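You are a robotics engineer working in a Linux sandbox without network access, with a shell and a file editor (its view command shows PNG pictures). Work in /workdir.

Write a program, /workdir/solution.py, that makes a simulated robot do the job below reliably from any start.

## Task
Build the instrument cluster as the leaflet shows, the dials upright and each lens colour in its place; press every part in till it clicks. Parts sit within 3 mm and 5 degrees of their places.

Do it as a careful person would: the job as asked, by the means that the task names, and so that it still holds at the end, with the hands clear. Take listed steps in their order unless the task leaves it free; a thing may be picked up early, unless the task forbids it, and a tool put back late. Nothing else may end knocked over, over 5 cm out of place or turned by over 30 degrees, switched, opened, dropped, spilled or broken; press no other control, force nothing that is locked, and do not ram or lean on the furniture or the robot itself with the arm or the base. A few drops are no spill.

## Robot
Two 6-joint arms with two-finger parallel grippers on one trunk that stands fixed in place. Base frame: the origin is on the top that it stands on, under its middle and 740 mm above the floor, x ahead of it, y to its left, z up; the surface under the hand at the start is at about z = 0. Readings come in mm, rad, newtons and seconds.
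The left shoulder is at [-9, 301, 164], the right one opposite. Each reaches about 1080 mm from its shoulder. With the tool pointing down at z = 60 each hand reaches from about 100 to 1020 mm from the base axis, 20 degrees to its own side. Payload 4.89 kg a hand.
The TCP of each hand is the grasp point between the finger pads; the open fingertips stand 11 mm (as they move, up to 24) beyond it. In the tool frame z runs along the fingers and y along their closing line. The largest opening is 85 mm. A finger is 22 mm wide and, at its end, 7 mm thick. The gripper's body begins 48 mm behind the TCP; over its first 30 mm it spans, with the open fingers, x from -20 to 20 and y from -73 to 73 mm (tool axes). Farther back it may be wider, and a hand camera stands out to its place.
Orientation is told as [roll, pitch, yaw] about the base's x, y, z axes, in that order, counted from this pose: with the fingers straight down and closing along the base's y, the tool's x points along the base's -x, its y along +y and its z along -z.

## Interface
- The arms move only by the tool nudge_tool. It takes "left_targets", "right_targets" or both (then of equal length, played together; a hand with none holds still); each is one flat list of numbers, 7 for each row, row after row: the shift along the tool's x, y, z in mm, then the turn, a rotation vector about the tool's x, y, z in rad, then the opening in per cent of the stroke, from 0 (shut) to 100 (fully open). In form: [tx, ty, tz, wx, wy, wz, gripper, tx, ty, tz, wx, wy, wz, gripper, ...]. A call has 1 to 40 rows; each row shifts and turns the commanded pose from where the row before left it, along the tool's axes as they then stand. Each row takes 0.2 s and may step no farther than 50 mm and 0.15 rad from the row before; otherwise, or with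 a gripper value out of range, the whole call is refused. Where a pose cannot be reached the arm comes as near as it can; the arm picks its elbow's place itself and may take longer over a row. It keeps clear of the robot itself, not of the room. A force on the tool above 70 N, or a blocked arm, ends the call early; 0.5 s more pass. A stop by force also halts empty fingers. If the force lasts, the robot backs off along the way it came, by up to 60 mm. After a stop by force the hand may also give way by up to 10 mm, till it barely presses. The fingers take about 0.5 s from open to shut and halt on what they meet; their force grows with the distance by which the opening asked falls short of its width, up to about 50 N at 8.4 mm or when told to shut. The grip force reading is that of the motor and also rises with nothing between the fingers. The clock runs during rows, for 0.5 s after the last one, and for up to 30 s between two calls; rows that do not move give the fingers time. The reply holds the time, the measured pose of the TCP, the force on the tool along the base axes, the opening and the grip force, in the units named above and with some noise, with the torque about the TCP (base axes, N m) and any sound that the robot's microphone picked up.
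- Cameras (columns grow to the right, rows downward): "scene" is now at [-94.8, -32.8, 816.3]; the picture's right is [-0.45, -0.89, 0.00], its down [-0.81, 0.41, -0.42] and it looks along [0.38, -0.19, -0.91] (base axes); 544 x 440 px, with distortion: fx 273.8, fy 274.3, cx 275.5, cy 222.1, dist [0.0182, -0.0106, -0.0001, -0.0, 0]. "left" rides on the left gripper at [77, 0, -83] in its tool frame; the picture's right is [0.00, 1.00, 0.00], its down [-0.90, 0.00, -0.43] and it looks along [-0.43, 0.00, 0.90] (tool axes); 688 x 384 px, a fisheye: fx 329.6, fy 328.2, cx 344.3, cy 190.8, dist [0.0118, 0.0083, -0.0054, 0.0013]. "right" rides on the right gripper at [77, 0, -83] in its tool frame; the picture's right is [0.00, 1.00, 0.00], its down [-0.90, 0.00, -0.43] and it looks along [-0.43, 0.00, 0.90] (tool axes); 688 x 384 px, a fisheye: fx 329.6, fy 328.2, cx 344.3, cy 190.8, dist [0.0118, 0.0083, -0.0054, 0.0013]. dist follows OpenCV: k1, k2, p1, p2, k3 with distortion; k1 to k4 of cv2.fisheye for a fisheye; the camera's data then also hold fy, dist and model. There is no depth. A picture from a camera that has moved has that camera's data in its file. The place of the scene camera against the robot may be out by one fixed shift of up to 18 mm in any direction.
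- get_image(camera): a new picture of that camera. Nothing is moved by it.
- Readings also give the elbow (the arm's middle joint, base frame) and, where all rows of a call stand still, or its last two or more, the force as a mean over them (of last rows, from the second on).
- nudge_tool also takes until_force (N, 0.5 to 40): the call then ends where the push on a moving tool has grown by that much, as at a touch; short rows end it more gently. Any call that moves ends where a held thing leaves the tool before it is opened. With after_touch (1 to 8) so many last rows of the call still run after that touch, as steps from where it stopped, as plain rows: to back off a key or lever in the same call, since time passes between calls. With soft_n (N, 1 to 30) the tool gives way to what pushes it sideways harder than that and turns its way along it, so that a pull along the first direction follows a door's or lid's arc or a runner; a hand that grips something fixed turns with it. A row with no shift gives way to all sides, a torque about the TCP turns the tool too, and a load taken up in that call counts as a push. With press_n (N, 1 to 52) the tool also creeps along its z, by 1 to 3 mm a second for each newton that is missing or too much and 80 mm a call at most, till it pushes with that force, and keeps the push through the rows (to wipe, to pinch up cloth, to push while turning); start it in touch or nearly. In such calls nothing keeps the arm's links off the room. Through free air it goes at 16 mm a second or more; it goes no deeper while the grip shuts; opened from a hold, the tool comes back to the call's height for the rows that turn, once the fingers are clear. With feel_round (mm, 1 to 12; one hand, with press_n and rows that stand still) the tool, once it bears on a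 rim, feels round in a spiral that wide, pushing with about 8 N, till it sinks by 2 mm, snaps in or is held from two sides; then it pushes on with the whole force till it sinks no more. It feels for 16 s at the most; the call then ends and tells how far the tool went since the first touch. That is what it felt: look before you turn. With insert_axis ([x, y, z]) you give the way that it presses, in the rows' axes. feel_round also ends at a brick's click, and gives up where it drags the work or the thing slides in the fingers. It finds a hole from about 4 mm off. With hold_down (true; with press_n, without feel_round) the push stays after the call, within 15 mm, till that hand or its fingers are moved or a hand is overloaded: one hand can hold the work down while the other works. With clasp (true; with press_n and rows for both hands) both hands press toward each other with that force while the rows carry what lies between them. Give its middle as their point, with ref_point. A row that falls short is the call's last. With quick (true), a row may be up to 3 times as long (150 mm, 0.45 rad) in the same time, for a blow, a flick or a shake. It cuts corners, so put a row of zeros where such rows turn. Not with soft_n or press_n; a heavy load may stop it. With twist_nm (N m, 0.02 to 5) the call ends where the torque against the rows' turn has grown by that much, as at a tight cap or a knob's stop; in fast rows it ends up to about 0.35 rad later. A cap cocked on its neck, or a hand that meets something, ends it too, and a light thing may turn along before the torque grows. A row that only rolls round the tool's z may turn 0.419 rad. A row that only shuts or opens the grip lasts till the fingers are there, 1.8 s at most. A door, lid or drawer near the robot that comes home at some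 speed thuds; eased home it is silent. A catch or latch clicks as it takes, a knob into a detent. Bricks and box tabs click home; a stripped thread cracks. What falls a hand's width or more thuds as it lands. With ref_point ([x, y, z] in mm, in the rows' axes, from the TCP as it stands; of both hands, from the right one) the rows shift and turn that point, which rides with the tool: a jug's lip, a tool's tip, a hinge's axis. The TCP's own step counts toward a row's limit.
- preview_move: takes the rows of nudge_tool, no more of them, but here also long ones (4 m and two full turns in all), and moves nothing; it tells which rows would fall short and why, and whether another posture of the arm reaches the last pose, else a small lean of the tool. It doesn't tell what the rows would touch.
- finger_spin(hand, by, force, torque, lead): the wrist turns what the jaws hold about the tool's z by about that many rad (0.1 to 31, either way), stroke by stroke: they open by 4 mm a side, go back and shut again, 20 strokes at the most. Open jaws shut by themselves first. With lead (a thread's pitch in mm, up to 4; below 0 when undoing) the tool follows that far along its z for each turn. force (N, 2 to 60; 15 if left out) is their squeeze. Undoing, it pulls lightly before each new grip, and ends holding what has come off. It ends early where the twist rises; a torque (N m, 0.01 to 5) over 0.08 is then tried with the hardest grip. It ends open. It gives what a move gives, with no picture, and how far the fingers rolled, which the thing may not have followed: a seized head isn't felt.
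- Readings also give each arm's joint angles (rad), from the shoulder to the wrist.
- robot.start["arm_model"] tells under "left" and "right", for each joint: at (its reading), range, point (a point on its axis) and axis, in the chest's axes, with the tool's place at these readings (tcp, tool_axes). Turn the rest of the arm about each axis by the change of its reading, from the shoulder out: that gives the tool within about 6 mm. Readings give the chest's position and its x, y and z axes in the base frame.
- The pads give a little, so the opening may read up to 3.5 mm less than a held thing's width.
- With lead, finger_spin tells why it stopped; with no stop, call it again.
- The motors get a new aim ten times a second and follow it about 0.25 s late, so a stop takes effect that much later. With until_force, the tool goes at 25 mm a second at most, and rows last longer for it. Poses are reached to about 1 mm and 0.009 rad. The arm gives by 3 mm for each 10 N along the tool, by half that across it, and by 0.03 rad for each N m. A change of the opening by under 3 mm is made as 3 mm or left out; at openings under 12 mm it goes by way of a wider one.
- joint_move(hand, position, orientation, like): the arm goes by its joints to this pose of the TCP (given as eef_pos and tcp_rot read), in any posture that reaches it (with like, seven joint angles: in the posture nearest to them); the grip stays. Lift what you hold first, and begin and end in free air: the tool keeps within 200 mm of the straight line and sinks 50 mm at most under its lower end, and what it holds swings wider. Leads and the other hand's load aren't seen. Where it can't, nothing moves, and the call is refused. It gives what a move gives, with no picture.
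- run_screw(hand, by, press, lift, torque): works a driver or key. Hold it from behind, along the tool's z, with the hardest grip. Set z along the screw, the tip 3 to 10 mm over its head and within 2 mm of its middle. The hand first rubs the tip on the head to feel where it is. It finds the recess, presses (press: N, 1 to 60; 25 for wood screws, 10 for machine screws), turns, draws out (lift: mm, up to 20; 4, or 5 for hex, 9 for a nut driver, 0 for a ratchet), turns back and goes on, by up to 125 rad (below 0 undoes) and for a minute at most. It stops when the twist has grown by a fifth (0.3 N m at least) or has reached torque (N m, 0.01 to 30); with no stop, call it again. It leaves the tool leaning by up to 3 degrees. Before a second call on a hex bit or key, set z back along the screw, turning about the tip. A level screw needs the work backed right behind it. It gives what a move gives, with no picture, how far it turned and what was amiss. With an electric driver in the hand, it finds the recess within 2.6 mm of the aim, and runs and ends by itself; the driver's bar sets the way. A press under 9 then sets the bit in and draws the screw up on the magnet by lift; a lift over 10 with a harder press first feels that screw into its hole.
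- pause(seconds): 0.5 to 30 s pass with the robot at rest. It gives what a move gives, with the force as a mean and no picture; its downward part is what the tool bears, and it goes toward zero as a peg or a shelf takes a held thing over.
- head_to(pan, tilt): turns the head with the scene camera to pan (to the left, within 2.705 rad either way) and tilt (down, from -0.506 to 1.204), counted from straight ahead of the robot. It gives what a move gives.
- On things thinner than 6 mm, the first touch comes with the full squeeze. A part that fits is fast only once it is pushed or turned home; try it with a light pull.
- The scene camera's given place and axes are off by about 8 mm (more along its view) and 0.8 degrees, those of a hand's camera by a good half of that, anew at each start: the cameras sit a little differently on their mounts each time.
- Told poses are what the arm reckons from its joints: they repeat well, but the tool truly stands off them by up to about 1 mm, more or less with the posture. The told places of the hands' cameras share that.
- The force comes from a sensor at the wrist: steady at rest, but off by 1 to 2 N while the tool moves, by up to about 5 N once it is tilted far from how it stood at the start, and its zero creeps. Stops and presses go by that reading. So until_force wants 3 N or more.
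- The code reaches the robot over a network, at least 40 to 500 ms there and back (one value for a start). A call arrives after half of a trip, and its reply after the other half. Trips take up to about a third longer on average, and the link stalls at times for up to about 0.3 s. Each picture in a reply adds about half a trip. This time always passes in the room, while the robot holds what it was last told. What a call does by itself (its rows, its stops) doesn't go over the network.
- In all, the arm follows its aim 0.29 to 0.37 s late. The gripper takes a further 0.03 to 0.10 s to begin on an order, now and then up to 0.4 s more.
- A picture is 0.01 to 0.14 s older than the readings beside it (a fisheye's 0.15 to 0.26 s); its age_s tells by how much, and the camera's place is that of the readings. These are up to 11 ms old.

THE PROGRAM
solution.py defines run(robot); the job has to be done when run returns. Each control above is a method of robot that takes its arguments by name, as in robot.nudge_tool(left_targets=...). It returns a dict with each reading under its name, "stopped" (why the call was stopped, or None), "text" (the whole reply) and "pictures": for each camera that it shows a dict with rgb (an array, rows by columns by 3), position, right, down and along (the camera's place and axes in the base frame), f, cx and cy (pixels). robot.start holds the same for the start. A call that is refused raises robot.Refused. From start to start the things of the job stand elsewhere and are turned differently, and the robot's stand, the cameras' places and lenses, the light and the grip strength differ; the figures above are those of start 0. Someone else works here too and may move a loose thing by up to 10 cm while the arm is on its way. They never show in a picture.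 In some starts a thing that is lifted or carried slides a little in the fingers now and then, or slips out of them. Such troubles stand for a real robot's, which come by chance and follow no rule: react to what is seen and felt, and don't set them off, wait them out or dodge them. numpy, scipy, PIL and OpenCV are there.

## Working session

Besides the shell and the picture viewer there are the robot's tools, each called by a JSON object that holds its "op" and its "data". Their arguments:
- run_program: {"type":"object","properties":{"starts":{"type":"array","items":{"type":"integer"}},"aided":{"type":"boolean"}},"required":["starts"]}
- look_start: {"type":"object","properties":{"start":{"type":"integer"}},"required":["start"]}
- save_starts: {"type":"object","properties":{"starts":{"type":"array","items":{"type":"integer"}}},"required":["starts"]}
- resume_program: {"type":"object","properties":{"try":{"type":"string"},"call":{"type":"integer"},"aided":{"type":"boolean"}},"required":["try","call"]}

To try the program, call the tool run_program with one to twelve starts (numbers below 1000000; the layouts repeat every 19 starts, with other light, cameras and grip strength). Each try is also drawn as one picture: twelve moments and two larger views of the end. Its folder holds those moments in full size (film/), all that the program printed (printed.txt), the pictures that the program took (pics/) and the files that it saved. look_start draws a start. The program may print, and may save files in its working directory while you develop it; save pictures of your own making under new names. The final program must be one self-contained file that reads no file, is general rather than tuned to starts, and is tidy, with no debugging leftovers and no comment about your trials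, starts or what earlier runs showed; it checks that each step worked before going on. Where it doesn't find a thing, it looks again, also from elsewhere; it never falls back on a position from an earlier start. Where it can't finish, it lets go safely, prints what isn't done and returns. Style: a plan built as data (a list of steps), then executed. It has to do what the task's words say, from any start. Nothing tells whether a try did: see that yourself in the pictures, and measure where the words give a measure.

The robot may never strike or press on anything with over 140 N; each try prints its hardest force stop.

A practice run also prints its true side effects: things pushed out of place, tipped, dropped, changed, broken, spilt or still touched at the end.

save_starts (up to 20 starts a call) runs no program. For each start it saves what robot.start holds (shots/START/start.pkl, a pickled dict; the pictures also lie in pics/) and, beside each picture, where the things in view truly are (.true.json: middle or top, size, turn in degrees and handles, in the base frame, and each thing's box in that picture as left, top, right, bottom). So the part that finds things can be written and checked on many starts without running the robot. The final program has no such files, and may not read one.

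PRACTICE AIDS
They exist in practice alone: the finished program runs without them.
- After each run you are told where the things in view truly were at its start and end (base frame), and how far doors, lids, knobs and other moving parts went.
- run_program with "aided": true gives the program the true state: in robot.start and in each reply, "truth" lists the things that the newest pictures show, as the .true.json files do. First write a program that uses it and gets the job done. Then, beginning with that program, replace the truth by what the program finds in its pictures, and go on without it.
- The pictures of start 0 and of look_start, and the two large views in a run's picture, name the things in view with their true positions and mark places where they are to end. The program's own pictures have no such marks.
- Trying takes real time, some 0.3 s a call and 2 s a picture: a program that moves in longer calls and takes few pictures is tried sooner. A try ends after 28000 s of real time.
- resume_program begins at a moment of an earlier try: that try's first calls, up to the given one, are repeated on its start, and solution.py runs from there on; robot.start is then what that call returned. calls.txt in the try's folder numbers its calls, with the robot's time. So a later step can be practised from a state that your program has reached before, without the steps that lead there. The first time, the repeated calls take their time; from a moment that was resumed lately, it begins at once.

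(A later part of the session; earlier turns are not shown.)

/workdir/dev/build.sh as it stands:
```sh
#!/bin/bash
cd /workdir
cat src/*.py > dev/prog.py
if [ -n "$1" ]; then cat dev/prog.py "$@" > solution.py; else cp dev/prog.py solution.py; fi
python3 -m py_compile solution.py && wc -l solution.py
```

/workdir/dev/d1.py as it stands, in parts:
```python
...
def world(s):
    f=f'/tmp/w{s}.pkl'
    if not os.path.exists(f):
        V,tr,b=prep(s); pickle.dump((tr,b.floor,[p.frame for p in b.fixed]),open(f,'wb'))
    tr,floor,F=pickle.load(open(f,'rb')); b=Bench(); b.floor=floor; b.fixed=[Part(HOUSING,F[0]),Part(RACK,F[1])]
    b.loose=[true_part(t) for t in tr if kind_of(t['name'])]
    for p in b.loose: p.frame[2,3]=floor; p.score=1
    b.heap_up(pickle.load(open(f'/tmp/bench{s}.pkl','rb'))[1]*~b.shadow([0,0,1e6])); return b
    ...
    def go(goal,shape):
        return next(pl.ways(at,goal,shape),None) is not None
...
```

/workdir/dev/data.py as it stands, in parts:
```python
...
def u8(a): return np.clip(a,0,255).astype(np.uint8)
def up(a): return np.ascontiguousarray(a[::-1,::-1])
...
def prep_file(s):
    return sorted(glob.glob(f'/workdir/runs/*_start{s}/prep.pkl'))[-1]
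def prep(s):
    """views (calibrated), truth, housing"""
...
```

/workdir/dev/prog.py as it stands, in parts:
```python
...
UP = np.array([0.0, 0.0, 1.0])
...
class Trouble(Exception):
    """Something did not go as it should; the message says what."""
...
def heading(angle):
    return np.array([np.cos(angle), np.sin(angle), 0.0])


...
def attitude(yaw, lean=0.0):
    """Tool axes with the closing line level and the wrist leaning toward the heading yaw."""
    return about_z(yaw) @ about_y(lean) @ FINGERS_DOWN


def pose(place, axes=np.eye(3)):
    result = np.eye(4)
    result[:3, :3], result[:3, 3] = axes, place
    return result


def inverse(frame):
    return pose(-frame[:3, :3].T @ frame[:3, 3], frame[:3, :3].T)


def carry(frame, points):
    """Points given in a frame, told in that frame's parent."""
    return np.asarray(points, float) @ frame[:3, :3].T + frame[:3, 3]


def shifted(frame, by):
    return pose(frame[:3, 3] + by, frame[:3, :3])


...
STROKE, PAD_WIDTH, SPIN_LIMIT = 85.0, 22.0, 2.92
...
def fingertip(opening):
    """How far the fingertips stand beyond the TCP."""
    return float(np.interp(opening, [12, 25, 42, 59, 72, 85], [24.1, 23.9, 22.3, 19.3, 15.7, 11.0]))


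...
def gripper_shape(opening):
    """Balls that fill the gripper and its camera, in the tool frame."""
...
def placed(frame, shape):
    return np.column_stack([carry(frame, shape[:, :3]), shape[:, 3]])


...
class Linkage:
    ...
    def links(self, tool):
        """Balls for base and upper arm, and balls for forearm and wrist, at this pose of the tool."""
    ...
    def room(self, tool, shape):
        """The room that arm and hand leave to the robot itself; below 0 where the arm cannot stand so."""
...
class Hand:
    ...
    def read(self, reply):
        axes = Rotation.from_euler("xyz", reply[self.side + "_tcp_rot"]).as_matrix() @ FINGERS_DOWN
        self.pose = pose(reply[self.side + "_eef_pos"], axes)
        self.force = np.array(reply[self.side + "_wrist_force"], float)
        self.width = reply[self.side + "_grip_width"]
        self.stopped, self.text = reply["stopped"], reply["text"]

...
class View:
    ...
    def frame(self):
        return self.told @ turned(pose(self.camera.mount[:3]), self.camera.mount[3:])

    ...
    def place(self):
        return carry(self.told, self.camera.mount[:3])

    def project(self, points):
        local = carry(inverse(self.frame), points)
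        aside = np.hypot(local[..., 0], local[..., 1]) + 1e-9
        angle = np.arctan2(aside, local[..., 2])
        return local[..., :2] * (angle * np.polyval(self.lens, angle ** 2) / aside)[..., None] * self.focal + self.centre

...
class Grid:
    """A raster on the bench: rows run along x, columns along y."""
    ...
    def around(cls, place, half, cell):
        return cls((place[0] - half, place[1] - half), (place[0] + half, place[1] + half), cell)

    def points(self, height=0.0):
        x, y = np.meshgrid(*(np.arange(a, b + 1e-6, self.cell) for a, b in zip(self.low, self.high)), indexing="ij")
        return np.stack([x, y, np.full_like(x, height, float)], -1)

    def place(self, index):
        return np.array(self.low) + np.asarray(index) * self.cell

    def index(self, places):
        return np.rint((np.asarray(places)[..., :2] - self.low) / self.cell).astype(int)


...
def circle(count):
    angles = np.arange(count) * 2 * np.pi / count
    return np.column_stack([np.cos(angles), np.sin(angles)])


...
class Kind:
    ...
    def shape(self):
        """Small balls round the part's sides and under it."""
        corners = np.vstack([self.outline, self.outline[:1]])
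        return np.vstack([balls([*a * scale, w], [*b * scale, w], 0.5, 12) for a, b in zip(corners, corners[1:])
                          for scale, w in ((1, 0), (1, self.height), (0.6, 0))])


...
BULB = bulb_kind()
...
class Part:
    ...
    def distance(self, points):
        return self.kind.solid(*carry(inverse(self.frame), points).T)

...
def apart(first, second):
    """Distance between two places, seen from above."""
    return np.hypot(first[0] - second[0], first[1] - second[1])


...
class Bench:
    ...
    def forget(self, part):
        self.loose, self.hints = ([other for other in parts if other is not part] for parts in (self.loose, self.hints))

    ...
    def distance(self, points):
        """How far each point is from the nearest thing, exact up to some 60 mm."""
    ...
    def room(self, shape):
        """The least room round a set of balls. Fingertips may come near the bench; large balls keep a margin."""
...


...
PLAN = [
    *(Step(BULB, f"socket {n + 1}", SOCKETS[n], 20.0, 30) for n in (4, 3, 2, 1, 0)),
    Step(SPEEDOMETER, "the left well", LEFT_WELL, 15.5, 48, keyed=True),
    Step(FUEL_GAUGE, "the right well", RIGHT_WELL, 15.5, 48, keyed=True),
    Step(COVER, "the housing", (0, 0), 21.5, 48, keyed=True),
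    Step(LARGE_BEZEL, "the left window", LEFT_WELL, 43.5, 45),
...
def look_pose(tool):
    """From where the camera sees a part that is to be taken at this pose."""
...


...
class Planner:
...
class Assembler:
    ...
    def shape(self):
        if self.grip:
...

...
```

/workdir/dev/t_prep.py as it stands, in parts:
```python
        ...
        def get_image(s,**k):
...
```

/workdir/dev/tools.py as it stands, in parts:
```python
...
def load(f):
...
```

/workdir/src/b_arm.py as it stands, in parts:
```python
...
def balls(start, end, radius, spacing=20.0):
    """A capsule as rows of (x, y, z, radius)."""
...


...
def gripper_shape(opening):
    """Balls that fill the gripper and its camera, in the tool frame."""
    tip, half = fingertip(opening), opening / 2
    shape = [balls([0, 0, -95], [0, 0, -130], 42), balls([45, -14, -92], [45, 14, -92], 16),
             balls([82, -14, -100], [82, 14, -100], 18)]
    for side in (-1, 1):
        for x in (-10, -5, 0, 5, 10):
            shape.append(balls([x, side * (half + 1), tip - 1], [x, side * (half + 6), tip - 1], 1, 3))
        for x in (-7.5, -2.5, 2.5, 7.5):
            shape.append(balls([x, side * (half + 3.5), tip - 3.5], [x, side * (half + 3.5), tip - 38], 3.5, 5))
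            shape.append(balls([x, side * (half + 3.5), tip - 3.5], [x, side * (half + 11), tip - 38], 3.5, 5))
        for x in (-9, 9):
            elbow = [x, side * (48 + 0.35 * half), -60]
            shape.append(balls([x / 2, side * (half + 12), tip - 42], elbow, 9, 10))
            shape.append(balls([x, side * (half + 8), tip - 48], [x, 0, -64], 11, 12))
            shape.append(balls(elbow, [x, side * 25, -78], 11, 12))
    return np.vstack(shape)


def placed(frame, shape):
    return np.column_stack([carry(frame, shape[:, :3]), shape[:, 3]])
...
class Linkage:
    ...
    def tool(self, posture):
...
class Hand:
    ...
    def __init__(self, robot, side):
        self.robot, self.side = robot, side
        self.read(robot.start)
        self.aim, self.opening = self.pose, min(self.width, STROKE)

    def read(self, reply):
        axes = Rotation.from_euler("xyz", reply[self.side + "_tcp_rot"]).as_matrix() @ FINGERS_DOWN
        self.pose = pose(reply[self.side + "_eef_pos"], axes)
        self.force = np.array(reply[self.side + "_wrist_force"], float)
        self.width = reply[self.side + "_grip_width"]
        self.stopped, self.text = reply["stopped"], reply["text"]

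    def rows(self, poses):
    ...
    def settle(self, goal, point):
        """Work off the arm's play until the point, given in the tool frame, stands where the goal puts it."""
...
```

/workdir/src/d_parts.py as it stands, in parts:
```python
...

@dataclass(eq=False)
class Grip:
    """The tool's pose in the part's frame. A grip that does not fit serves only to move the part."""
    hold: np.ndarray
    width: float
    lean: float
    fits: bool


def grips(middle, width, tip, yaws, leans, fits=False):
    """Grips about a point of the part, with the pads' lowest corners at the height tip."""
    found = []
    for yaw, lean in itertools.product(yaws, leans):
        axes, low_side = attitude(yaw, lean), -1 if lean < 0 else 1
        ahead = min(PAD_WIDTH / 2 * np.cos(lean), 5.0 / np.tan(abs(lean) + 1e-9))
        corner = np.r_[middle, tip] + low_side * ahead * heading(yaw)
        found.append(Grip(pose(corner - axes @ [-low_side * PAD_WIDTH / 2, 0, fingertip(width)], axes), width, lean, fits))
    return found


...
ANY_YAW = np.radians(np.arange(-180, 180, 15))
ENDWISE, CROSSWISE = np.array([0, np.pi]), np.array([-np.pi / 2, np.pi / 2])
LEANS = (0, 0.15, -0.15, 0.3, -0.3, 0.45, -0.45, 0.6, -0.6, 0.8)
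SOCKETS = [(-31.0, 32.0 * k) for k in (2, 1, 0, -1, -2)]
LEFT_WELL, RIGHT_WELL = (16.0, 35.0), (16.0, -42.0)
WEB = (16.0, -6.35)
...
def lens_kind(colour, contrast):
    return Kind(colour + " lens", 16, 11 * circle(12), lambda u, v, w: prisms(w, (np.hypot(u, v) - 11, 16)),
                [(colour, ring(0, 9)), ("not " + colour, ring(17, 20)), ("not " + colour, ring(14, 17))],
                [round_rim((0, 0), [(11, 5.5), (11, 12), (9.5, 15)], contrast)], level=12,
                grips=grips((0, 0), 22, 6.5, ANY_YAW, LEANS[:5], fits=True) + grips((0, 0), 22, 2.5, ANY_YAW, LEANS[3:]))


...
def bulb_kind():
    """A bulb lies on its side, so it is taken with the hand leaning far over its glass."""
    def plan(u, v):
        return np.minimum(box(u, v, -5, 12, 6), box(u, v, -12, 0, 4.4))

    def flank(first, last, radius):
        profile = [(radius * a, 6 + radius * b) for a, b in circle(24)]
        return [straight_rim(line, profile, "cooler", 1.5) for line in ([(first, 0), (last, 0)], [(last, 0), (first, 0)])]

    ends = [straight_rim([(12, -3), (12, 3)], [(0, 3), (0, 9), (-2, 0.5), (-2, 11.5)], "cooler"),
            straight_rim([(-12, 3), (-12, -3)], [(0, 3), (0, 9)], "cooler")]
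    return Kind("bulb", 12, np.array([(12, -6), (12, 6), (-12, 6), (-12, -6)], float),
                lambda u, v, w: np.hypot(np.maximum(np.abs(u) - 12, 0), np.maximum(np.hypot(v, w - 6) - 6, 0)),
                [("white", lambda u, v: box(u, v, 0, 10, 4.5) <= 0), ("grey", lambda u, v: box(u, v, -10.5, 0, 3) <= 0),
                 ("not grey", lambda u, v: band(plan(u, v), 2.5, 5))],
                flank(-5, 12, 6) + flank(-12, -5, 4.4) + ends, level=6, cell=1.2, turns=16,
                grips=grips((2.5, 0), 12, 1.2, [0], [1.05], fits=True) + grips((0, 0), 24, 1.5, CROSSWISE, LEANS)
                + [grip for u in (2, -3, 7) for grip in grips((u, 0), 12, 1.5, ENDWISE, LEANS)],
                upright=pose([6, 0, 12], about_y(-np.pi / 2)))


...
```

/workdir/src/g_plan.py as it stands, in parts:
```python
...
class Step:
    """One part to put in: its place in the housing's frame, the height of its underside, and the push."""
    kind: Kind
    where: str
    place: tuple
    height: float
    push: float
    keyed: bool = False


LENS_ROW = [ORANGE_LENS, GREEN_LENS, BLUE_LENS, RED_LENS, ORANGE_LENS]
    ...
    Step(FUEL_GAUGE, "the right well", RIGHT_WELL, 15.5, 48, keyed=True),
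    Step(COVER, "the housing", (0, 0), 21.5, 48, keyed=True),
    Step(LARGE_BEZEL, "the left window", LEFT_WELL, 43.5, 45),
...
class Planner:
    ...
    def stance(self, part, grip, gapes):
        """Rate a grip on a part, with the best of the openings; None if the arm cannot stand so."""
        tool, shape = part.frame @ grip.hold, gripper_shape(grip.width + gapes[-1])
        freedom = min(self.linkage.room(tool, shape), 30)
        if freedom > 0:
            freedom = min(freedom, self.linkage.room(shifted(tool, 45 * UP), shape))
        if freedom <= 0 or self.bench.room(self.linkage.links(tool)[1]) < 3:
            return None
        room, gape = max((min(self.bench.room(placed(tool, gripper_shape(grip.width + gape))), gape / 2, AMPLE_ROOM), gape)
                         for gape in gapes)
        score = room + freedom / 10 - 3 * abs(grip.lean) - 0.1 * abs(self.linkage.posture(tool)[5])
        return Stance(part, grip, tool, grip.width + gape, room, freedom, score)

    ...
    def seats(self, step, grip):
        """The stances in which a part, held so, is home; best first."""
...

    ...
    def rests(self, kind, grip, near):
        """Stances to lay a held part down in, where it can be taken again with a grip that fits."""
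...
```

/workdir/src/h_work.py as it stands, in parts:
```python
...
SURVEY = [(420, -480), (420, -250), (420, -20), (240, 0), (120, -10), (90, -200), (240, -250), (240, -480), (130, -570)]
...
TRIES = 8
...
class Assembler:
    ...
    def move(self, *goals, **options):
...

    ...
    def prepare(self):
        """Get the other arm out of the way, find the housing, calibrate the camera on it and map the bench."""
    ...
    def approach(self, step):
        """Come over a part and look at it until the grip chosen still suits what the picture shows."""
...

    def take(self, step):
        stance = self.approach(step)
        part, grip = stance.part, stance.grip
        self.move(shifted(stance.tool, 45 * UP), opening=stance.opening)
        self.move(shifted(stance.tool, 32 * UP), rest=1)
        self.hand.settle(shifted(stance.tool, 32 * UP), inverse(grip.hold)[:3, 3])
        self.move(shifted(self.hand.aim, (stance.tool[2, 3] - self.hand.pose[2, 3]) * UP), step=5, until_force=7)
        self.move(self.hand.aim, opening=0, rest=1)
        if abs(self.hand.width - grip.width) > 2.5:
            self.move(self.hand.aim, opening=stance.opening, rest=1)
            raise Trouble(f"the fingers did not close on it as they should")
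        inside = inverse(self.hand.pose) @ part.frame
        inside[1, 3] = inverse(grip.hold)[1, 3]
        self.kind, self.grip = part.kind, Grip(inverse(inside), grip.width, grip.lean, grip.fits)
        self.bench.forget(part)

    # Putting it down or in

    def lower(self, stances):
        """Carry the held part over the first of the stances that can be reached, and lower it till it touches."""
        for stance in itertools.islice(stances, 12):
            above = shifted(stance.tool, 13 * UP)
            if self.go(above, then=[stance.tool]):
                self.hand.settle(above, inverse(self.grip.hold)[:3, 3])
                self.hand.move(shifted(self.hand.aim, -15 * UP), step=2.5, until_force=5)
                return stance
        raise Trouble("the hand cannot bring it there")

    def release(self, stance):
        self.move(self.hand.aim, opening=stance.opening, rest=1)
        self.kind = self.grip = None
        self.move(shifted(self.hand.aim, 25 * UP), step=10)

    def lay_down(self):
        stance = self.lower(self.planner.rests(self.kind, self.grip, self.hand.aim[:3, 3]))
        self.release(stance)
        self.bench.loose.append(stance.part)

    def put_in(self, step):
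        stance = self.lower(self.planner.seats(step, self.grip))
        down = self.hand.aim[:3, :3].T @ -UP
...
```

```bash
cd /workdir/dev && cat > d4.py <<'E'
from d1 import *
CASES=[(39,222,-374),(40,279,-321),(43,200,-293),(49,271,-310),(50,235,-303),(53,246,-165),(52,338,-291),(54,260,-310)]
def setup(s,x,y):
    b=world(s); p=min(b.loose,key=lambda p:apart(p.place,(x,y)))
    if p.kind is not BULB:
        for st in PLAN:
            if st.kind is p.kind: break
            b.forget(next(q for q in b.loose if q.kind is st.kind)); b.fixed.append(Part(st.kind,b.fixed[0].frame@pose([*st.place,st.height])@st.kind.upright))
    return b,p
if __name__=='__main__':
  ims=[]
  for s,x,y in CASES:
    b,p=setup(s,x,y); pl=Planner(LK,b); print(s,p.kind.name,p.place.round(),'yaw',np.degrees(p.yaw).round(),'H',b.fixed[0].place.round())
    R=[]
    for g in p.kind.grips:
        T=p.frame@g.hold; sh=gripper_shape(g.width+14); own=min(LK.room(T,sh),LK.room(shifted(T,45*UP),sh),30); lr=min(30,b.room(LK.links(T)[1]))
        fr=max(min(b.room(placed(T,gripper_shape(g.width+q))),q/2) for q in (5,8,14)); lp=look_pose(T)
        R.append((min(own/5,lr/5,fr),'az%d l%.2f w%d fit%d own%d link%d fing%.1f look%d/%d'%(np.degrees(np.arctan2(T[1,1],T[0,1]))-90,g.lean,g.width,g.fits,own,lr,fr,b.room(placed(lp,gripper_shape(70.))),LK.room(lp,gripper_shape(70.)))))
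    for r in sorted(R,reverse=True)[:3]: print('   ',r[1])
    g=Grid.around(p.place,60,0.4); pts=g.points(0.).reshape(-1,3); im=np.zeros(g.points().shape,np.uint8)
    for z in (2,6,12,20,30,45): im+=np.uint8(40*(b.distance(pts+z*UP).reshape(im.shape[:2])<0.01))[...,None]
    ims.append(up(im))
  cv2.imwrite('/workdir/pics/a.png',np.vstack([np.hstack(ims[:4]),np.hstack(ims[4:])]))
E
python3 d4.py
```

```text
39 bulb [ 222. -374.    1.] yaw 46.0 H [ 289. -405.    1.]
    az46 l0.80 w12 fit0 own30 link30 fing-3.5 look43/109
    az46 l0.80 w12 fit0 own30 link30 fing-3.5 look42/105
    az46 l0.60 w12 fit0 own30 link30 fing-3.5 look47/97
40 bulb [ 279. -321.    1.] yaw 104.0 H [ 338. -255.    1.]
    az14 l0.15 w24 fit0 own30 link30 fing-2.0 look53/75
    az-166 l-0.15 w24 fit0 own23 link30 fing-2.0 look53/22
    az14 l0.00 w24 fit0 own-14 link30 fing-0.5 look53/43
43 bulb [ 200. -293.    1.] yaw 103.0 H [ 338. -305.    1.]
    az-257 l0.80 w12 fit0 own30 link30 fing-2.3 look44/105
    az-77 l-0.45 w12 fit0 own30 link30 fing-3.0 look50/81
    az-257 l0.45 w12 fit0 own30 link30 fing-3.0 look50/81
49 red lens [ 271. -310.    1.] yaw 0.0 H [ 338. -254.    1.]
    az0 l0.00 w22 fit1 own-9 link30 fing-4.1 look31/39
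    az-180 l0.00 w22 fit1 own-20 link30 fing-4.1 look31/-20
    az15 l0.00 w22 fit1 own-9 link30 fing-5.7 look37/41
50 red lens [ 235. -303.    1.] yaw -1.0 H [ 288. -205.    1.]
    az59 l0.15 w22 fit1 own29 link30 fing-1.9 look41/67
    az-120 l-0.15 w22 fit1 own29 link30 fing-1.9 look41/68
    az44 l0.15 w22 fit1 own30 link30 fing-3.4 look39/57
53 bulb [ 246. -165.    1.] yaw -135.0 H [ 338. -255.    1.]
    az45 l0.80 w12 fit0 own30 link30 fing-1.3 look43/245
    az45 l0.45 w12 fit0 own30 link30 fing-1.6 look50/213
    az-135 l-0.45 w12 fit0 own-7 link30 fing-1.6 look50/-8
52 bulb [ 338. -291.    1.] yaw 86.0 H [ 288. -205.    1.]
    az-4 l0.45 w24 fit0 own30 link30 fing-1.9 look56/190
    az-4 l0.80 w24 fit0 own30 link0 fing-2.0 look52/226
    az-4 l0.60 w24 fit0 own30 link30 fing-2.4 look54/210
54 green lens [ 260. -310.    1.] yaw 38.0 H [ 338. -255.    1.]
    az-247 l0.80 w22 fit0 own30 link30 fing-2.7 look23/117
    az-67 l-0.60 w22 fit0 own30 link30 fing-2.9 look27/106
    az-247 l0.60 w22 fit0 own30 link30 fing-2.9 look27/106
```

View /workdir/pics/a.png

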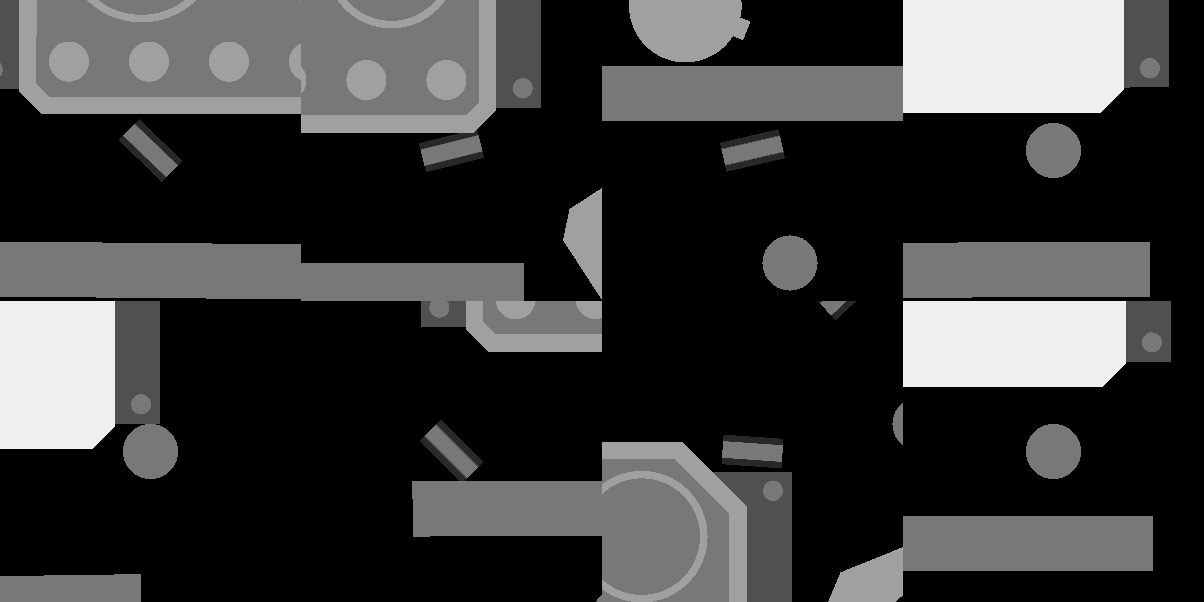

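```bash
cd /workdir && python3 - <<'E'
p='src/d_parts.py'; s=open(p).read()
old=s[s.index('def grips('):s.index('@dataclass(eq=False)\nclass Kind')]
new='''def grips(middle, width, tip, yaws, leans, fits=False, edge=False):
    """Grips about a point of the part, with the pads' lowest corners at the height tip.

    With edge, the point lies near an edge of the pads, which leaves more room on that side."""
    found = []
    for yaw, lean in itertools.product(yaws, leans):
        axes, low_side = attitude(yaw, lean), -1 if lean < 0 else 1
        aheads = [min(PAD_WIDTH / 2 * np.cos(lean), 5.0 / np.tan(abs(lean) + 1e-9))]
        if edge:
            aheads = [3.5 - 3 * abs(lean)] + [PAD_WIDTH - 3.5] * (abs(lean) < 0.2)
        for ahead in aheads:
            corner = np.r_[middle, tip] + low_side * ahead * heading(yaw)
            hold = pose(corner - axes @ [-low_side * PAD_WIDTH / 2, 0, fingertip(width)], axes)
            found.append(Grip(hold, width, lean, fits, edge))
    return found


'''
s=s.replace(old,new).replace("    fits: bool\n","    fits: bool\n    edge: bool = False\n")
s=s.replace("+ grips((0, 0), 22, 2.5, ANY_YAW, LEANS[3:]))","+ grips((0, 0), 22, 2.5, ANY_YAW, LEANS[3:])\n                + grips((0, 0), 22, 7, ANY_YAW, LEANS, edge=True))")
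s=s.replace("+ [grip for u in (2, -3, 7) for grip in grips((u, 0), 12, 1.5, ENDWISE, LEANS)],",
"""+ [grip for u in (2, -3, 7) for grip in grips((u, 0), 12, 1.5, ENDWISE, LEANS)]
                + grips((0, 0), 24, 1.5, CROSSWISE, LEANS, edge=True) + grips((8, 0), 12, 1.5, ENDWISE, LEANS, edge=True)
                + grips((-2, 0), 12, 1.5, ENDWISE, LEANS, edge=True),""")
open(p,'w').write(s)
E
dev/build.sh; cd dev; python3 d4.py
```

```text
1191 solution.py
39 bulb [ 222. -374.    1.] yaw 46.0 H [ 289. -405.    1.]
    az46 l0.30 w12 fit0 own-16 link30 fing-2.5 look51/38
    az-134 l-0.30 w12 fit0 own-16 link30 fing-2.5 look51/38
    az46 l0.80 w12 fit0 own30 link30 fing-3.5 look43/109
40 bulb [ 279. -321.    1.] yaw 104.0 H [ 338. -255.    1.]
    az14 l0.15 w24 fit0 own30 link30 fing4.7 look54/66
    az-166 l-0.15 w24 fit0 own26 link30 fing4.7 look54/25
    az14 l0.30 w24 fit0 own30 link30 fing2.5 look52/97
43 bulb [ 200. -293.    1.] yaw 103.0 H [ 338. -305.    1.]
    az13 l0.30 w24 fit0 own15 link30 fing0.5 look61/35
    az13 l0.45 w24 fit0 own30 link30 fing-1.0 look57/63
    az-167 l-0.30 w24 fit0 own-9 link30 fing0.5 look61/-10
49 red lens [ 271. -310.    1.] yaw 0.0 H [ 338. -254.    1.]
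    az0 l0.15 w22 fit0 own30 link30 fing-3.6 look33/60
    az0 l0.00 w22 fit1 own-9 link30 fing-4.1 look31/39
    az-180 l0.00 w22 fit1 own-20 link30 fing-4.1 look31/-20
50 red lens [ 235. -303.    1.] yaw -1.0 H [ 288. -205.    1.]
    az-120 l-0.15 w22 fit0 own12 link30 fing3.0 look45/60
    az59 l0.15 w22 fit0 own12 link30 fing3.0 look45/60
    az59 l0.30 w22 fit0 own30 link30 fing1.9 look42/87
53 bulb [ 246. -165.    1.] yaw -135.0 H [ 338. -255.    1.]
    az45 l0.15 w12 fit0 own30 link30 fing0.7 look53/164
    az-135 l-0.15 w12 fit0 own3 link30 fing0.7 look53/3
    az45 l0.00 w12 fit0 own30 link30 fing0.1 look53/136
52 bulb [ 338. -291.    1.] yaw 86.0 H [ 288. -205.    1.]
    az-4 l0.15 w24 fit0 own30 link30 fing1.2 look55/147
    az-4 l0.00 w24 fit0 own30 link30 fing-0.5 look53/123
    az-4 l0.45 w24 fit0 own30 link30 fing-1.9 look56/190
54 green lens [ 260. -310.    1.] yaw 38.0 H [ 338. -255.    1.]
    az-6 l0.15 w22 fit0 own30 link30 fing2.5 look39/48
    az8 l0.15 w22 fit0 own30 link30 fing2.2 look42/52
    az-172 l-0.15 w22 fit0 own0 link30 fing2.2 look42/0
```

```bash
cd /workdir/dev && python3 -c "
from data import *
o=pickle.load(open(prep_file(45),'rb')); V,tr,b=prep(45); ims=[]
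for k in (7,):
    T,p=o[k][0],o[k][1]; v=V[k]
    y,z=np.meshgrid(np.arange(-90,90,0.2),np.arange(25,-70,-0.2))
    for x in (11,):
        px=v.project(carry(T,np.dstack([0*y+x,y,z]))); im=cv2.remap(np.asarray(p['rgb']),px.astype('f4'),None,cv2.INTER_CUBIC); im=u8(255*(im/255.)**0.6)
        for q in gripper_shape(85.):
            if q[1]>0 and q[2]>-70: cv2.circle(im,(int((q[1]+90)*5),int((25-q[2])*5)),int(q[3]*5),(255,0,0),1)
        for zz in range(11,-70,-10): cv2.line(im,(0,(25-zz)*5),(450,(25-zz)*5),(0,255,0),1)
        for yy in (42.5,52.5,62.5,72.5): cv2.line(im,(int((90-yy)*5),0),(int((90-yy)*5),475),(0,255,0),1)
        ims.append(im)
ims.append(cv2.copyMakeBorder(np.asarray(p['rgb'])[::-1,::-1],0,0,106,106,0))
cv2.imwrite('/workdir/pics/a.png',np.vstack(ims)[...,::-1])
"
```

```text
(no output)
```

View /workdir/pics/a.png

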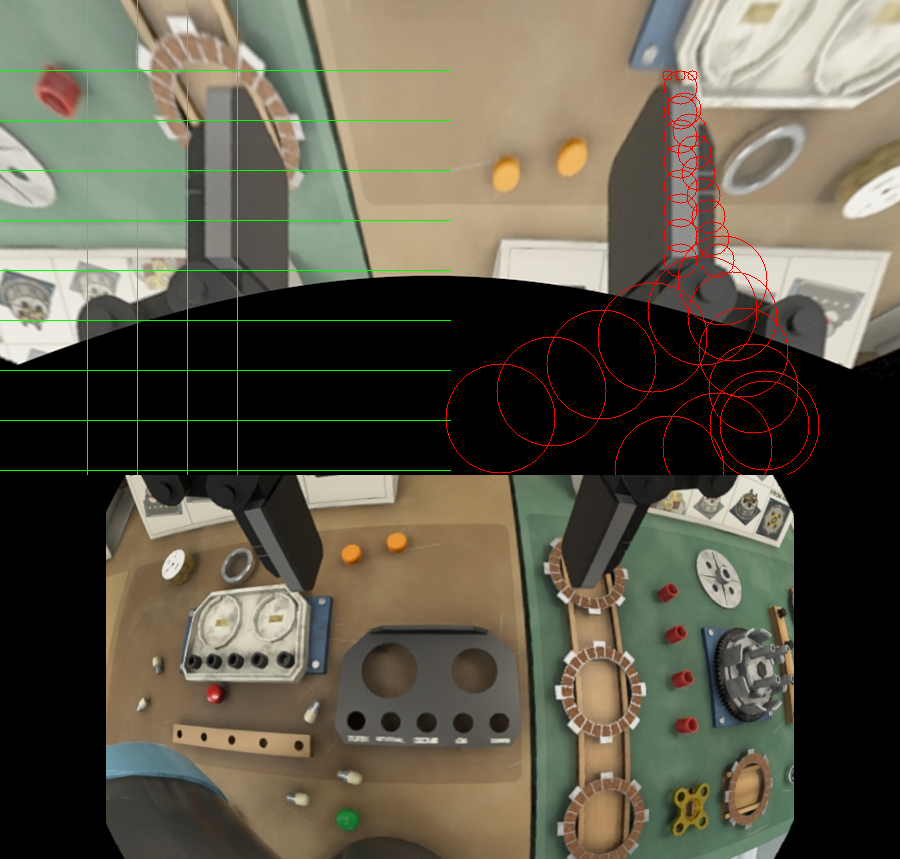

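```bash
cd /workdir && python3 - <<'E'
p='src/b_arm.py'; s=open(p).read()
old=s[s.index("        for x in (-7.5, -2.5, 2.5, 7.5):"):s.index("    return np.vstack(shape)")]
new='''        for x in (-7.5, -2.5, 2.5, 7.5):
            shape.append(balls([x, side * (half + 3.5), tip - 3.5], [x, side * (half + 3.5), tip - 38], 3.5, 5))
        for x in (-4, 4):
            shape.append(balls([x, side * (half + 7.5), tip - 14], [x, side * (half + 10), tip - 38], 3.5, 5))
        knuckle, crank = [side * (half + 25.5), tip - 51], [side * (55 + 0.17 * half), -64 - 0.54 * half]
        for x in (-8, 8):
            shape.append(balls([x, side * (half + 8), tip - 44], [x, *knuckle], 6.5, 7))
            shape.append(balls([x, *knuckle], [x, *crank], 7, 9))
            shape.append(balls([x, *crank], [x, side * 30, -84], 8, 12))
        for x in (-14, 0, 14):
            shape.append(balls([x, side * (half + 7.5), tip - 45], [x, side * 13, -77], 6, 7))
'''
s=s.replace(old,new)
s=s.replace('''balls([0, 0, -95], [0, 0, -130], 42), ''','''balls([0, 0, -105], [0, 0, -130], 42), balls([0, -22, -80], [0, 22, -80], 18, 12),
             ''').replace('''16),
             balls([82''','''16), balls([82''')
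open(p,'w').write(s)
E
dev/build.sh; sed -n 15,36p src/b_arm.py; cd dev; cat > d5.py <<'E'
from d4 import *
from scipy.optimize import differential_evolution as de
def mk(p,x,mode):
    yaw,lean,ahead,tip=x
    if mode=='lens': mid,w=(0,0),22
    if mode=='pin': mid,w=(-8.5,0),9; yaw=0 if yaw>0 else np.pi
    if mode=='glass': mid,w=(8,0),12; yaw=0 if yaw>0 else np.pi
    if mode=='end': mid,w=(0,0),24; yaw=np.pi/2*np.sign(yaw)
    if mode=='skew': mid=(0,0); w=round(24*abs(np.sin(yaw))+10*abs(np.cos(yaw)))
    if mode!='lens': tip=1.5+tip/10
    lo=3.5-3*abs(lean)+(5 if mode=='skew' else 0); hi=max(lo,min(18.5 if mode!='skew' else 14,5/np.tan(abs(lean)+1e-6))); ahead=lo+(hi-lo)*ahead
    ax=attitude(yaw,lean); ls=-1 if lean<0 else 1; c=np.r_[mid,tip]+ls*ahead*heading(yaw)
    return p.frame@pose(c-ax@[-ls*11,0,fingertip(w)],ax),w,ahead
def case(c):
    s,x,y=c; b,p=setup(s,x,y); out=f'{s} {p.kind.name}'
    for mode in (['pin','glass','end','skew'] if p.kind is BULB else ['lens']):
        def f(x,det=False):
            T,w,ah=mk(p,x,mode); sh=gripper_shape(w+5); own=min(LK.room(T,sh),LK.room(shifted(T,45*UP),sh),30); fr=min(b.room(placed(T,sh)),5)
            return (own,fr,ah) if det else -min(own/3,fr)
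        r=de(f,[(-np.pi,np.pi),(-.9,.9),(0,1),(3,9)],maxiter=25,popsize=12,seed=1,polish=False)
        out+='\n   %s %s own%.0f room%.1f ahead%.1f'%(mode,r.x.round(2),*f(r.x,True))
    print(out,flush=True)
Pool(2).map(case,CASES,1)
E
time python3 d5.py
```

```text
1194 solution.py
    """A capsule as rows of (x, y, z, radius)."""
    count = int(np.linalg.norm(np.subtract(end, start)) / spacing) + 2
    return np.column_stack([np.linspace(start, end, count), np.full(count, radius)])


@functools.lru_cache
def gripper_shape(opening):
    """Balls that fill the gripper and its camera, in the tool frame."""
    tip, half = fingertip(opening), opening / 2
    shape = [balls([0, 0, -105], [0, 0, -130], 42), balls([0, -22, -80], [0, 22, -80], 18, 12),
             balls([45, -14, -92], [45, 14, -92], 16), balls([82, -14, -100], [82, 14, -100], 18)]
    for side in (-1, 1):
        for x in (-10, -5, 0, 5, 10):
            shape.append(balls([x, side * (half + 1), tip - 1], [x, side * (half + 6), tip - 1], 1, 3))
        for x in (-7.5, -2.5, 2.5, 7.5):
            shape.append(balls([x, side * (half + 3.5), tip - 3.5], [x, side * (half + 3.5), tip - 38], 3.5, 5))
        for x in (-4, 4):
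            shape.append(balls([x, side * (half + 7.5), tip - 14], [x, side * (half + 10), tip - 38], 3.5, 5))
        knuckle, crank = [side * (half + 25.5), tip - 51], [side * (55 + 0.17 * half), -64 - 0.54 * half]
        for x in (-8, 8):
            shape.append(balls([x, side * (half + 8), tip - 44], [x, *knuckle], 6.5, 7))
            shape.append(balls([x, *knuckle], [x, *crank], 7, 9))
40 bulb
   pin [2.53 0.69 0.06 3.7 ] own30 room-3.5 ahead1.7
   glass [2.22 0.71 0.52 4.89] own30 room-3.5 ahead3.7
   end [-0.59  0.09  0.06  5.13] own30 room2.5 ahead4.1
   skew [-0.98  0.77  0.34  6.29] own30 room-3.5 ahead6.2
39 bulb
   pin [-3.14 -0.34  0.44  8.17] own7 room1.0 ahead7.6
   glass [-1.5  -0.62  0.59  5.41] own30 room-3.5 ahead4.8
   end [-0.01  0.72  0.69  5.22] own27 room-3.5 ahead4.3
   skew [-0.81  0.29  0.01  5.01] own5 room1.3 ahead7.7
49 red lens
   lens [0.01 0.04 0.06 8.91] own11 room2.5 ahead4.3
50 red lens
   lens [-2.34 -0.12  0.09  8.88] own9 room2.6 ahead4.5
43 bulb
   pin [-1.93 -0.5   0.51  5.34] own30 room-3.5 ahead5.6
   glass [-2.25 -0.27  1.    7.35] own-4 room-1.4 ahead17.9
   end [-1.76  0.24  0.    6.42] own5 room1.8 ahead2.8
   skew [-1.8   0.23  0.    5.74] own3 room0.8 ahead7.8
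53 bulb
   pin [-1.02  0.32  0.99  8.6 ] own30 room1.4 ahead14.8
   glass [-1.26  0.17  0.95  6.65] own30 room-3.5 ahead17.8
   end [ 2.7  -0.37  0.11  5.28] own30 room-3.5 ahead3.6
   skew [2.31 0.41 0.97 8.97] own30 room2.6 ahead11.4
52 bulb
   pin [ 2.7  -0.37  0.11  5.28] own30 room-3.5 ahead3.6
   glass [ 2.7  -0.37  0.11  5.28] own30 room-3.5 ahead3.6
   end [-1.96  0.26  1.    8.14] own30 room1.7 ahead18.5
   skew [-1.87  0.9   0.13  8.97] own30 room1.9 ahead5.8
54 green lens
   lens [-0.71  0.2   0.08  8.46] own30 room2.6 ahead4.2
real	0m14.942s
user	0m27.099s
sys	0m0.765s
```

```bash
cd /workdir && python3 - <<'E'
p='src/d_parts.py'; s=open(p).read()
s=s.replace('''LEANS = (0, 0.15, -0.15, 0.3, -0.3, 0.45, -0.45, 0.6, -0.6, 0.8)
''','''LEANS = (0, 0.15, -0.15, 0.3, -0.3, 0.45, -0.45, 0.6, -0.6, 0.8)
FINE_LEANS = LEANS + (0.07, -0.07, 0.23, -0.23, 0.38, -0.38)
''')
s=s.replace("grips((0, 0), 22, 7, ANY_YAW, LEANS, edge=True))","grips((0, 0), 22, 8, ANY_YAW, FINE_LEANS, edge=True))")
s=s.replace('''                + grips((0, 0), 24, 1.5, CROSSWISE, LEANS, edge=True) + grips((8, 0), 12, 1.5, ENDWISE, LEANS, edge=True)
                + grips((-2, 0), 12, 1.5, ENDWISE, LEANS, edge=True),''','''                + grips((0, 0), 24, 2, CROSSWISE, FINE_LEANS, edge=True)
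                + [grip for u, width in ((8, 12), (-2, 12), (-9, 9)) for grip in grips((u, 0), width, 2, ENDWISE, FINE_LEANS, edge=True)],''')
open(p,'w').write(s)

p='src/g_plan.py'; s=open(p).read()
s=s.replace("- 3 * abs(grip.lean) -","- 3 * abs(grip.lean) - 2 * grip.edge -")
s=s.replace('''    keyed: bool = False
''','''    keyed: bool = False
    hover: float = 15.0
''').replace("21.5, 48, keyed=True)","21.5, 48, keyed=True, hover=30)")
open(p,'w').write(s)

p='src/b_arm.py'; s=open(p).read()
s=s.replace('''        self.robot, self.side = robot, side
''','''        self.robot, self.side, self.clicks = robot, side, 0
''').replace('''        self.stopped, self.text = reply["stopped"], reply["text"]
''','''        self.stopped = reply["stopped"]
        self.clicks += "snap" in reply["text"]
''')
open(p,'w').write(s)

p='src/h_work.py'; s=open(p).read()
s=s[:s.index("    def take(self, step):")]+'''    def take(self, step):
        stance = self.approach(step)
        part, grip = stance.part, stance.grip
        above = shifted(stance.tool, (part.kind.height + 8) * UP)
        self.move(shifted(stance.tool, 45 * UP), opening=stance.opening)
        self.move(above, rest=1)
        self.hand.settle(above, inverse(grip.hold)[:3, 3])
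        self.hand.move(shifted(self.hand.aim, (stance.tool[2, 3] - self.hand.pose[2, 3]) * UP), step=5, until_force=6)
        if self.hand.pose[2, 3] > stance.tool[2, 3] + 2:
            raise Trouble("the fingers came down on something")
        self.move(self.hand.aim, opening=0, rest=1)
        if abs(self.hand.width - grip.width) > 2.5:
            self.move(self.hand.aim, opening=stance.opening, rest=1)
            raise Trouble("the fingers did not close on it as they should")
        inside = inverse(self.hand.pose) @ part.frame
        inside[1, 3] = inverse(grip.hold)[1, 3]
        self.kind, self.grip = part.kind, Grip(inverse(inside), grip.width, grip.lean, grip.fits)
        self.bench.forget(part)

    # Putting it down or in

    def lower(self, stances, hover):
        """Carry the held part over the first of the stances that can be reached, and lower it till it touches."""
        for stance in itertools.islice(stances, 12):
            above = shifted(stance.tool, hover * UP)
            if self.go(above, then=[stance.tool]):
                self.hand.settle(above, inverse(self.grip.hold)[:3, 3])
                self.hand.move(shifted(self.hand.aim, -(hover + 2) * UP), step=3, until_force=5)
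                return stance
        raise Trouble("the hand cannot bring it there")

    def release(self, stance):
        self.move(self.hand.aim, opening=stance.opening, rest=1)
        self.kind = self.grip = None
        self.move(shifted(self.hand.aim, 25 * UP), step=10)

    def lay_down(self):
        stance = self.lower(self.planner.rests(self.kind, self.grip, self.hand.aim[:3, 3]), 10)
        self.release(stance)
        self.bench.loose.append(stance.part)

    def put_in(self, step):
        clicks = self.hand.clicks
        stance = self.lower(self.planner.seats(step, self.grip), step.hover)
        down = [float(x) for x in self.hand.aim[:3, :3].T @ -UP]
        self.hand.move(self.hand.aim, rest=9, press_n=step.push, feel_round=4, insert_axis=down)
        if self.hand.clicks == clicks:
            self.hand.move(self.hand.aim, rest=9, press_n=step.push, insert_axis=down)
        self.hand.move(self.hand.pose, step=3)
        if self.hand.clicks == clicks:
            raise Trouble("it did not click")
        self.release(stance)
        self.bench.fixed.append(stance.part)

    def recover(self):
        """Rise clear; lay down what is still held."""
        if self.grip and self.hand.width < self.grip.width - 5:
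            self.kind = self.grip = None
        self.hand.move(shifted(self.hand.aim, 30 * UP), step=10)
        if self.grip:
            self.lay_down()

    def carry_out(self, step):
        for _ in range(TRIES):
            try:
                self.take(step)
                if self.grip.fits:
                    return self.put_in(step)
                self.lay_down()
            except Trouble as trouble:
                print(f"{step.kind.name}: {trouble}")
                self.recover()
        raise Trouble("it would not go in")


def run(robot):
    assembler = Assembler(robot)
    assembler.prepare()
    for step in PLAN:
        assembler.carry_out(step)
'''
open(p,'w').write(s)
E
cat > dev/t_log.py <<'E'


import pickle, time, re
DEV = dict(pics=True)
def run(robot):
    log = open('log.txt', 'w'); rec = []; state = dict(n=0, clock=0, truth=None)
    def L(*a): print('%4d %5.0f' % (state['n'], state['clock']), *a, file=log, flush=True)
    class R:
        start = robot.start; Refused = robot.Refused
        def __getattr__(s, name):
            def f(**k):
                r = getattr(robot, name)(**k); state['n'] += 1; state['clock'] = r.get('clock', state['clock'])
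                if name == 'get_image':
                    state['truth'] = r.get('truth'); h = A.hand
                    rec.append(dict(n=state['n'], tool=h.pose, pic=r['pictures'][k['camera']], truth=r.get('truth'), width=h.width, tag=state.pop('tag', 'look'),
                                    kind=A.kind and A.kind.name, hold=A.grip and A.grip.hold, mount=A.camera.mount))
                elif name == 'nudge_tool':
                    snd = re.findall(r'heard[^\n]*', r['text']); opt = {x: y for x, y in k.items() if 'targets' not in x and x != 'insert_axis'}
                    if r['stopped'] or snd or 'press_n' in opt:
                        L('   ', opt, np.round(r['right_eef_pos'], 1), 'F', np.round(r['right_wrist_force']), 'w', r['right_grip_width'], snd, (r['stopped'] or '')[:150])
                elif name == 'preview_move' and 'every row is in reach' not in r['text']:
                    L('    preview:', r['text'][:130].replace('\n', ' '))
                return r
            return f
    A = Assembler(R())
    def peek(tag, kind, frame):
        if not robot.start.get('truth') or not DEV['pics']: return
        state['tag'] = tag; A.robot.get_image(camera='right'); t = state['truth']; t = t['things'] if isinstance(t, dict) else t
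        h = 6 if kind is BULB else kind.height / 2; c = carry(frame, [0, 0, h]); t = [x for x in t or [] if kind.name in x['name']]
        if t:
            x = min(t, key=lambda x: np.linalg.norm(np.array(x['centre']) - c))
            L('   ', tag, 'truth-belief', np.round(np.array(x['centre']) - c, 1), 'z', x['foot_top_z'], 'yaw', x['yaw'], 'bel', round(np.degrees(np.arctan2(frame[1, 0], frame[0, 0]))), 'w', A.hand.width)
    def wrap_(name, after=None, before=None):
        f = getattr(A, name)
        def g(*a, **k):
            if before: before(*a)
            r = f(*a, **k)
            if after: after(r, *a)
            return r
        setattr(A, name, g)
    D = lambda u: 'at %s az%d lean%.2f w%d fit%d edge%d room%.1f free%d' % (u.part.place.round(1), np.degrees(np.arctan2(u.tool[1, 1], u.tool[0, 1])) - 90, u.grip.lean, u.grip.width, u.grip.fits, u.grip.edge, u.room, u.freedom)
    held = lambda: A.hand.pose @ inverse(A.grip.hold)
    wrap_('carry_out', before=lambda st: L('STEP', st.kind.name, st.where))
    wrap_('approach', lambda r, *a: L('  take', D(r), 'score %.2f' % r.part.score))
    wrap_('take', lambda r, *a: peek('gripped', A.kind, held()))
    wrap_('lower', lambda r, *a: (L('  lowered', D(r), 'miss', (held()[:3, 3] - r.part.place).round(1)), peek('lowered', A.kind, held())))
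    wrap_('release', lambda r, u: peek('released', u.part.kind, u.part.frame), lambda u: L('  release miss', (held()[:3, 3] - u.part.place).round(1), 'F', A.hand.force.round()))
    wrap_('recover', before=lambda: L('  RECOVER'))
    wrap_('survey', before=lambda *a: L('  SURVEY'))
    try: main(A)
    finally:
        pickle.dump(rec, open('rec.pkl', 'wb')); print('calls', state['n'], 'clock', state['clock'], 'cpu', round(time.process_time()))
def main(A):
    A.prepare()
    for step in PLAN: A.carry_out(step)
E
dev/build.sh dev/t_log.py; cd dev; time timeout 550 python3 d1.py 39 40 43 49 50 52 53 54
```

```text
1266 solution.py
39 5 bul bulF bulF bulF bulFF spe fue covF lar sma ora gre(s1.0) blu red ora
40 5 bulF bul bulF bul bulF spe fue covF lar sma ora gre(s1.0) blu red ora
43 4 bul bulF(r0.2) bul bulF bulF spe fue cov lar sma ora gre(s1.0) blu red ora
49 7 bulF bul bulF bulF bulF spe fue covF lar sma ora gre(s1.0) blu redF ora
50 6 bulF bulF bul bulF bulF spe fueF covF lar sma ora gre(s1.0) blu redF ora
52 6 bulF(r0.9) bulF bulF bulF bulF spe fue covF larF smaF ora gre(s1.0) blu red ora
53 6 bulF bulF bulF bulF bulF spe fue covF lar sma ora gre(s1.0) blu red ora
54 7 bulF bulF bulF bulF bulF spe fue covF lar sma ora greF(s1.0) blu red ora
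real	0m29.238s
user	0m51.984s
sys	0m0.901s
```

{"op": "run_program", "data": {"starts": [60], "aided": true}}

```text
start 60: the program crashed; ended at 734 s after 397 calls; force stops 0; side effects: none; picture: runs/020_start60/film.png
truly, at the start (base frame, mm): warning bulb middle [271.0, -221.0, 6.0], turned -144.0 degrees; warning bulb middle [182.0, -126.0, 6.0], turned 10.0 degrees; warning bulb middle [313.0, -121.0, 6.0], turned 28.0 degrees; warning bulb middle [272.0, -266.0, 6.0], turned -171.0 degrees; warning bulb middle [431.0, -140.0, 6.0], turned -6.0 degrees; speedometer middle [230.0, 47.0, 13.0], turned -71.0 degrees; fuel gauge middle [413.0, -64.0, 13.0], turned -79.0 degrees; cluster cover middle [226.0, -470.0, 20.0], turned -154.0 degrees; large bezel middle [326.0, -24.0, 7.0], turned -86.0 degrees; small bezel middle [135.0, -208.0, 7.0], turned 133.0 degrees; orange lens middle [430.0, -207.0, 8.0], turned 115.0 degrees; green lens middle [384.0, -414.0, 8.0], turned -32.0 degrees; blue lens middle [123.0, -290.0, 8.0], turned -139.0 degrees; red lens middle [450.0, -256.0, 8.0], turned 45.0 degrees; orange lens middle [470.0, -380.0, 8.0], turned 124.0 degrees; footrest nut middle [313.0, 85.0, 7.0], turned -90.0 degrees
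truly, at the end (base frame, mm): warning bulb middle [307.0, -223.0, 32.0], turned 59.0 degrees; warning bulb middle [307.0, -319.0, 32.0], turned 59.0 degrees; warning bulb middle [307.0, -255.0, 32.0], turned 60.0 degrees; warning bulb middle [307.0, -191.0, 32.0], turned -73.0 degrees; warning bulb middle [307.0, -287.0, 32.0], turned 59.0 degrees; speedometer middle [356.0, -220.0, 29.0], turned -89.0 degrees; fuel gauge middle [356.0, -297.0, 29.0], turned -91.0 degrees; cluster cover middle [243.0, -482.0, 20.0], turned -140.0 degrees; large bezel middle [326.0, -24.0, 7.0], turned -86.0 degrees; small bezel middle [135.0, -208.0, 7.0], turned 133.0 degrees; orange lens middle [430.0, -207.0, 8.0], turned 115.0 degrees; green lens middle [384.0, -414.0, 8.0], turned -32.0 degrees; blue lens middle [123.0, -290.0, 8.0], turned -139.0 degrees; red lens middle [450.0, -256.0, 8.0], turned 45.0 degrees; orange lens middle [470.0, -380.0, 8.0], turned 124.0 degrees; friction plate middle [275.0, -635.0, 12.0], turned -90.0 degrees
cover: the fingers did not close on it as they should
cover: the fingers did not close on it as they should
cover: the fingers did not close on it as they should
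cover: the fingers did not close on it as they should
cover: the fingers did not close on it as they should
cover: the fingers did not close on it as they should
cover: the fingers did not close on it as they should
cover: the fingers did not close on it as they should
calls 397 clock 733.6 cpu 46
Traceback (most recent call last):
  File "solution.py", line 1261, in run
    try: main(A)
         ~~~~^^^
  File "solution.py", line 1266, in main
    for step in PLAN: A.carry_out(step)
                      ~~~~~~~~~~~^^^^^^
  File "solution.py", line 1248, in g
    r = f(*a, **k)
  File "solution.py", line 1204, in carry_out
    raise Trouble("it would not go in")
<run_path>.Trouble: it would not go in
```

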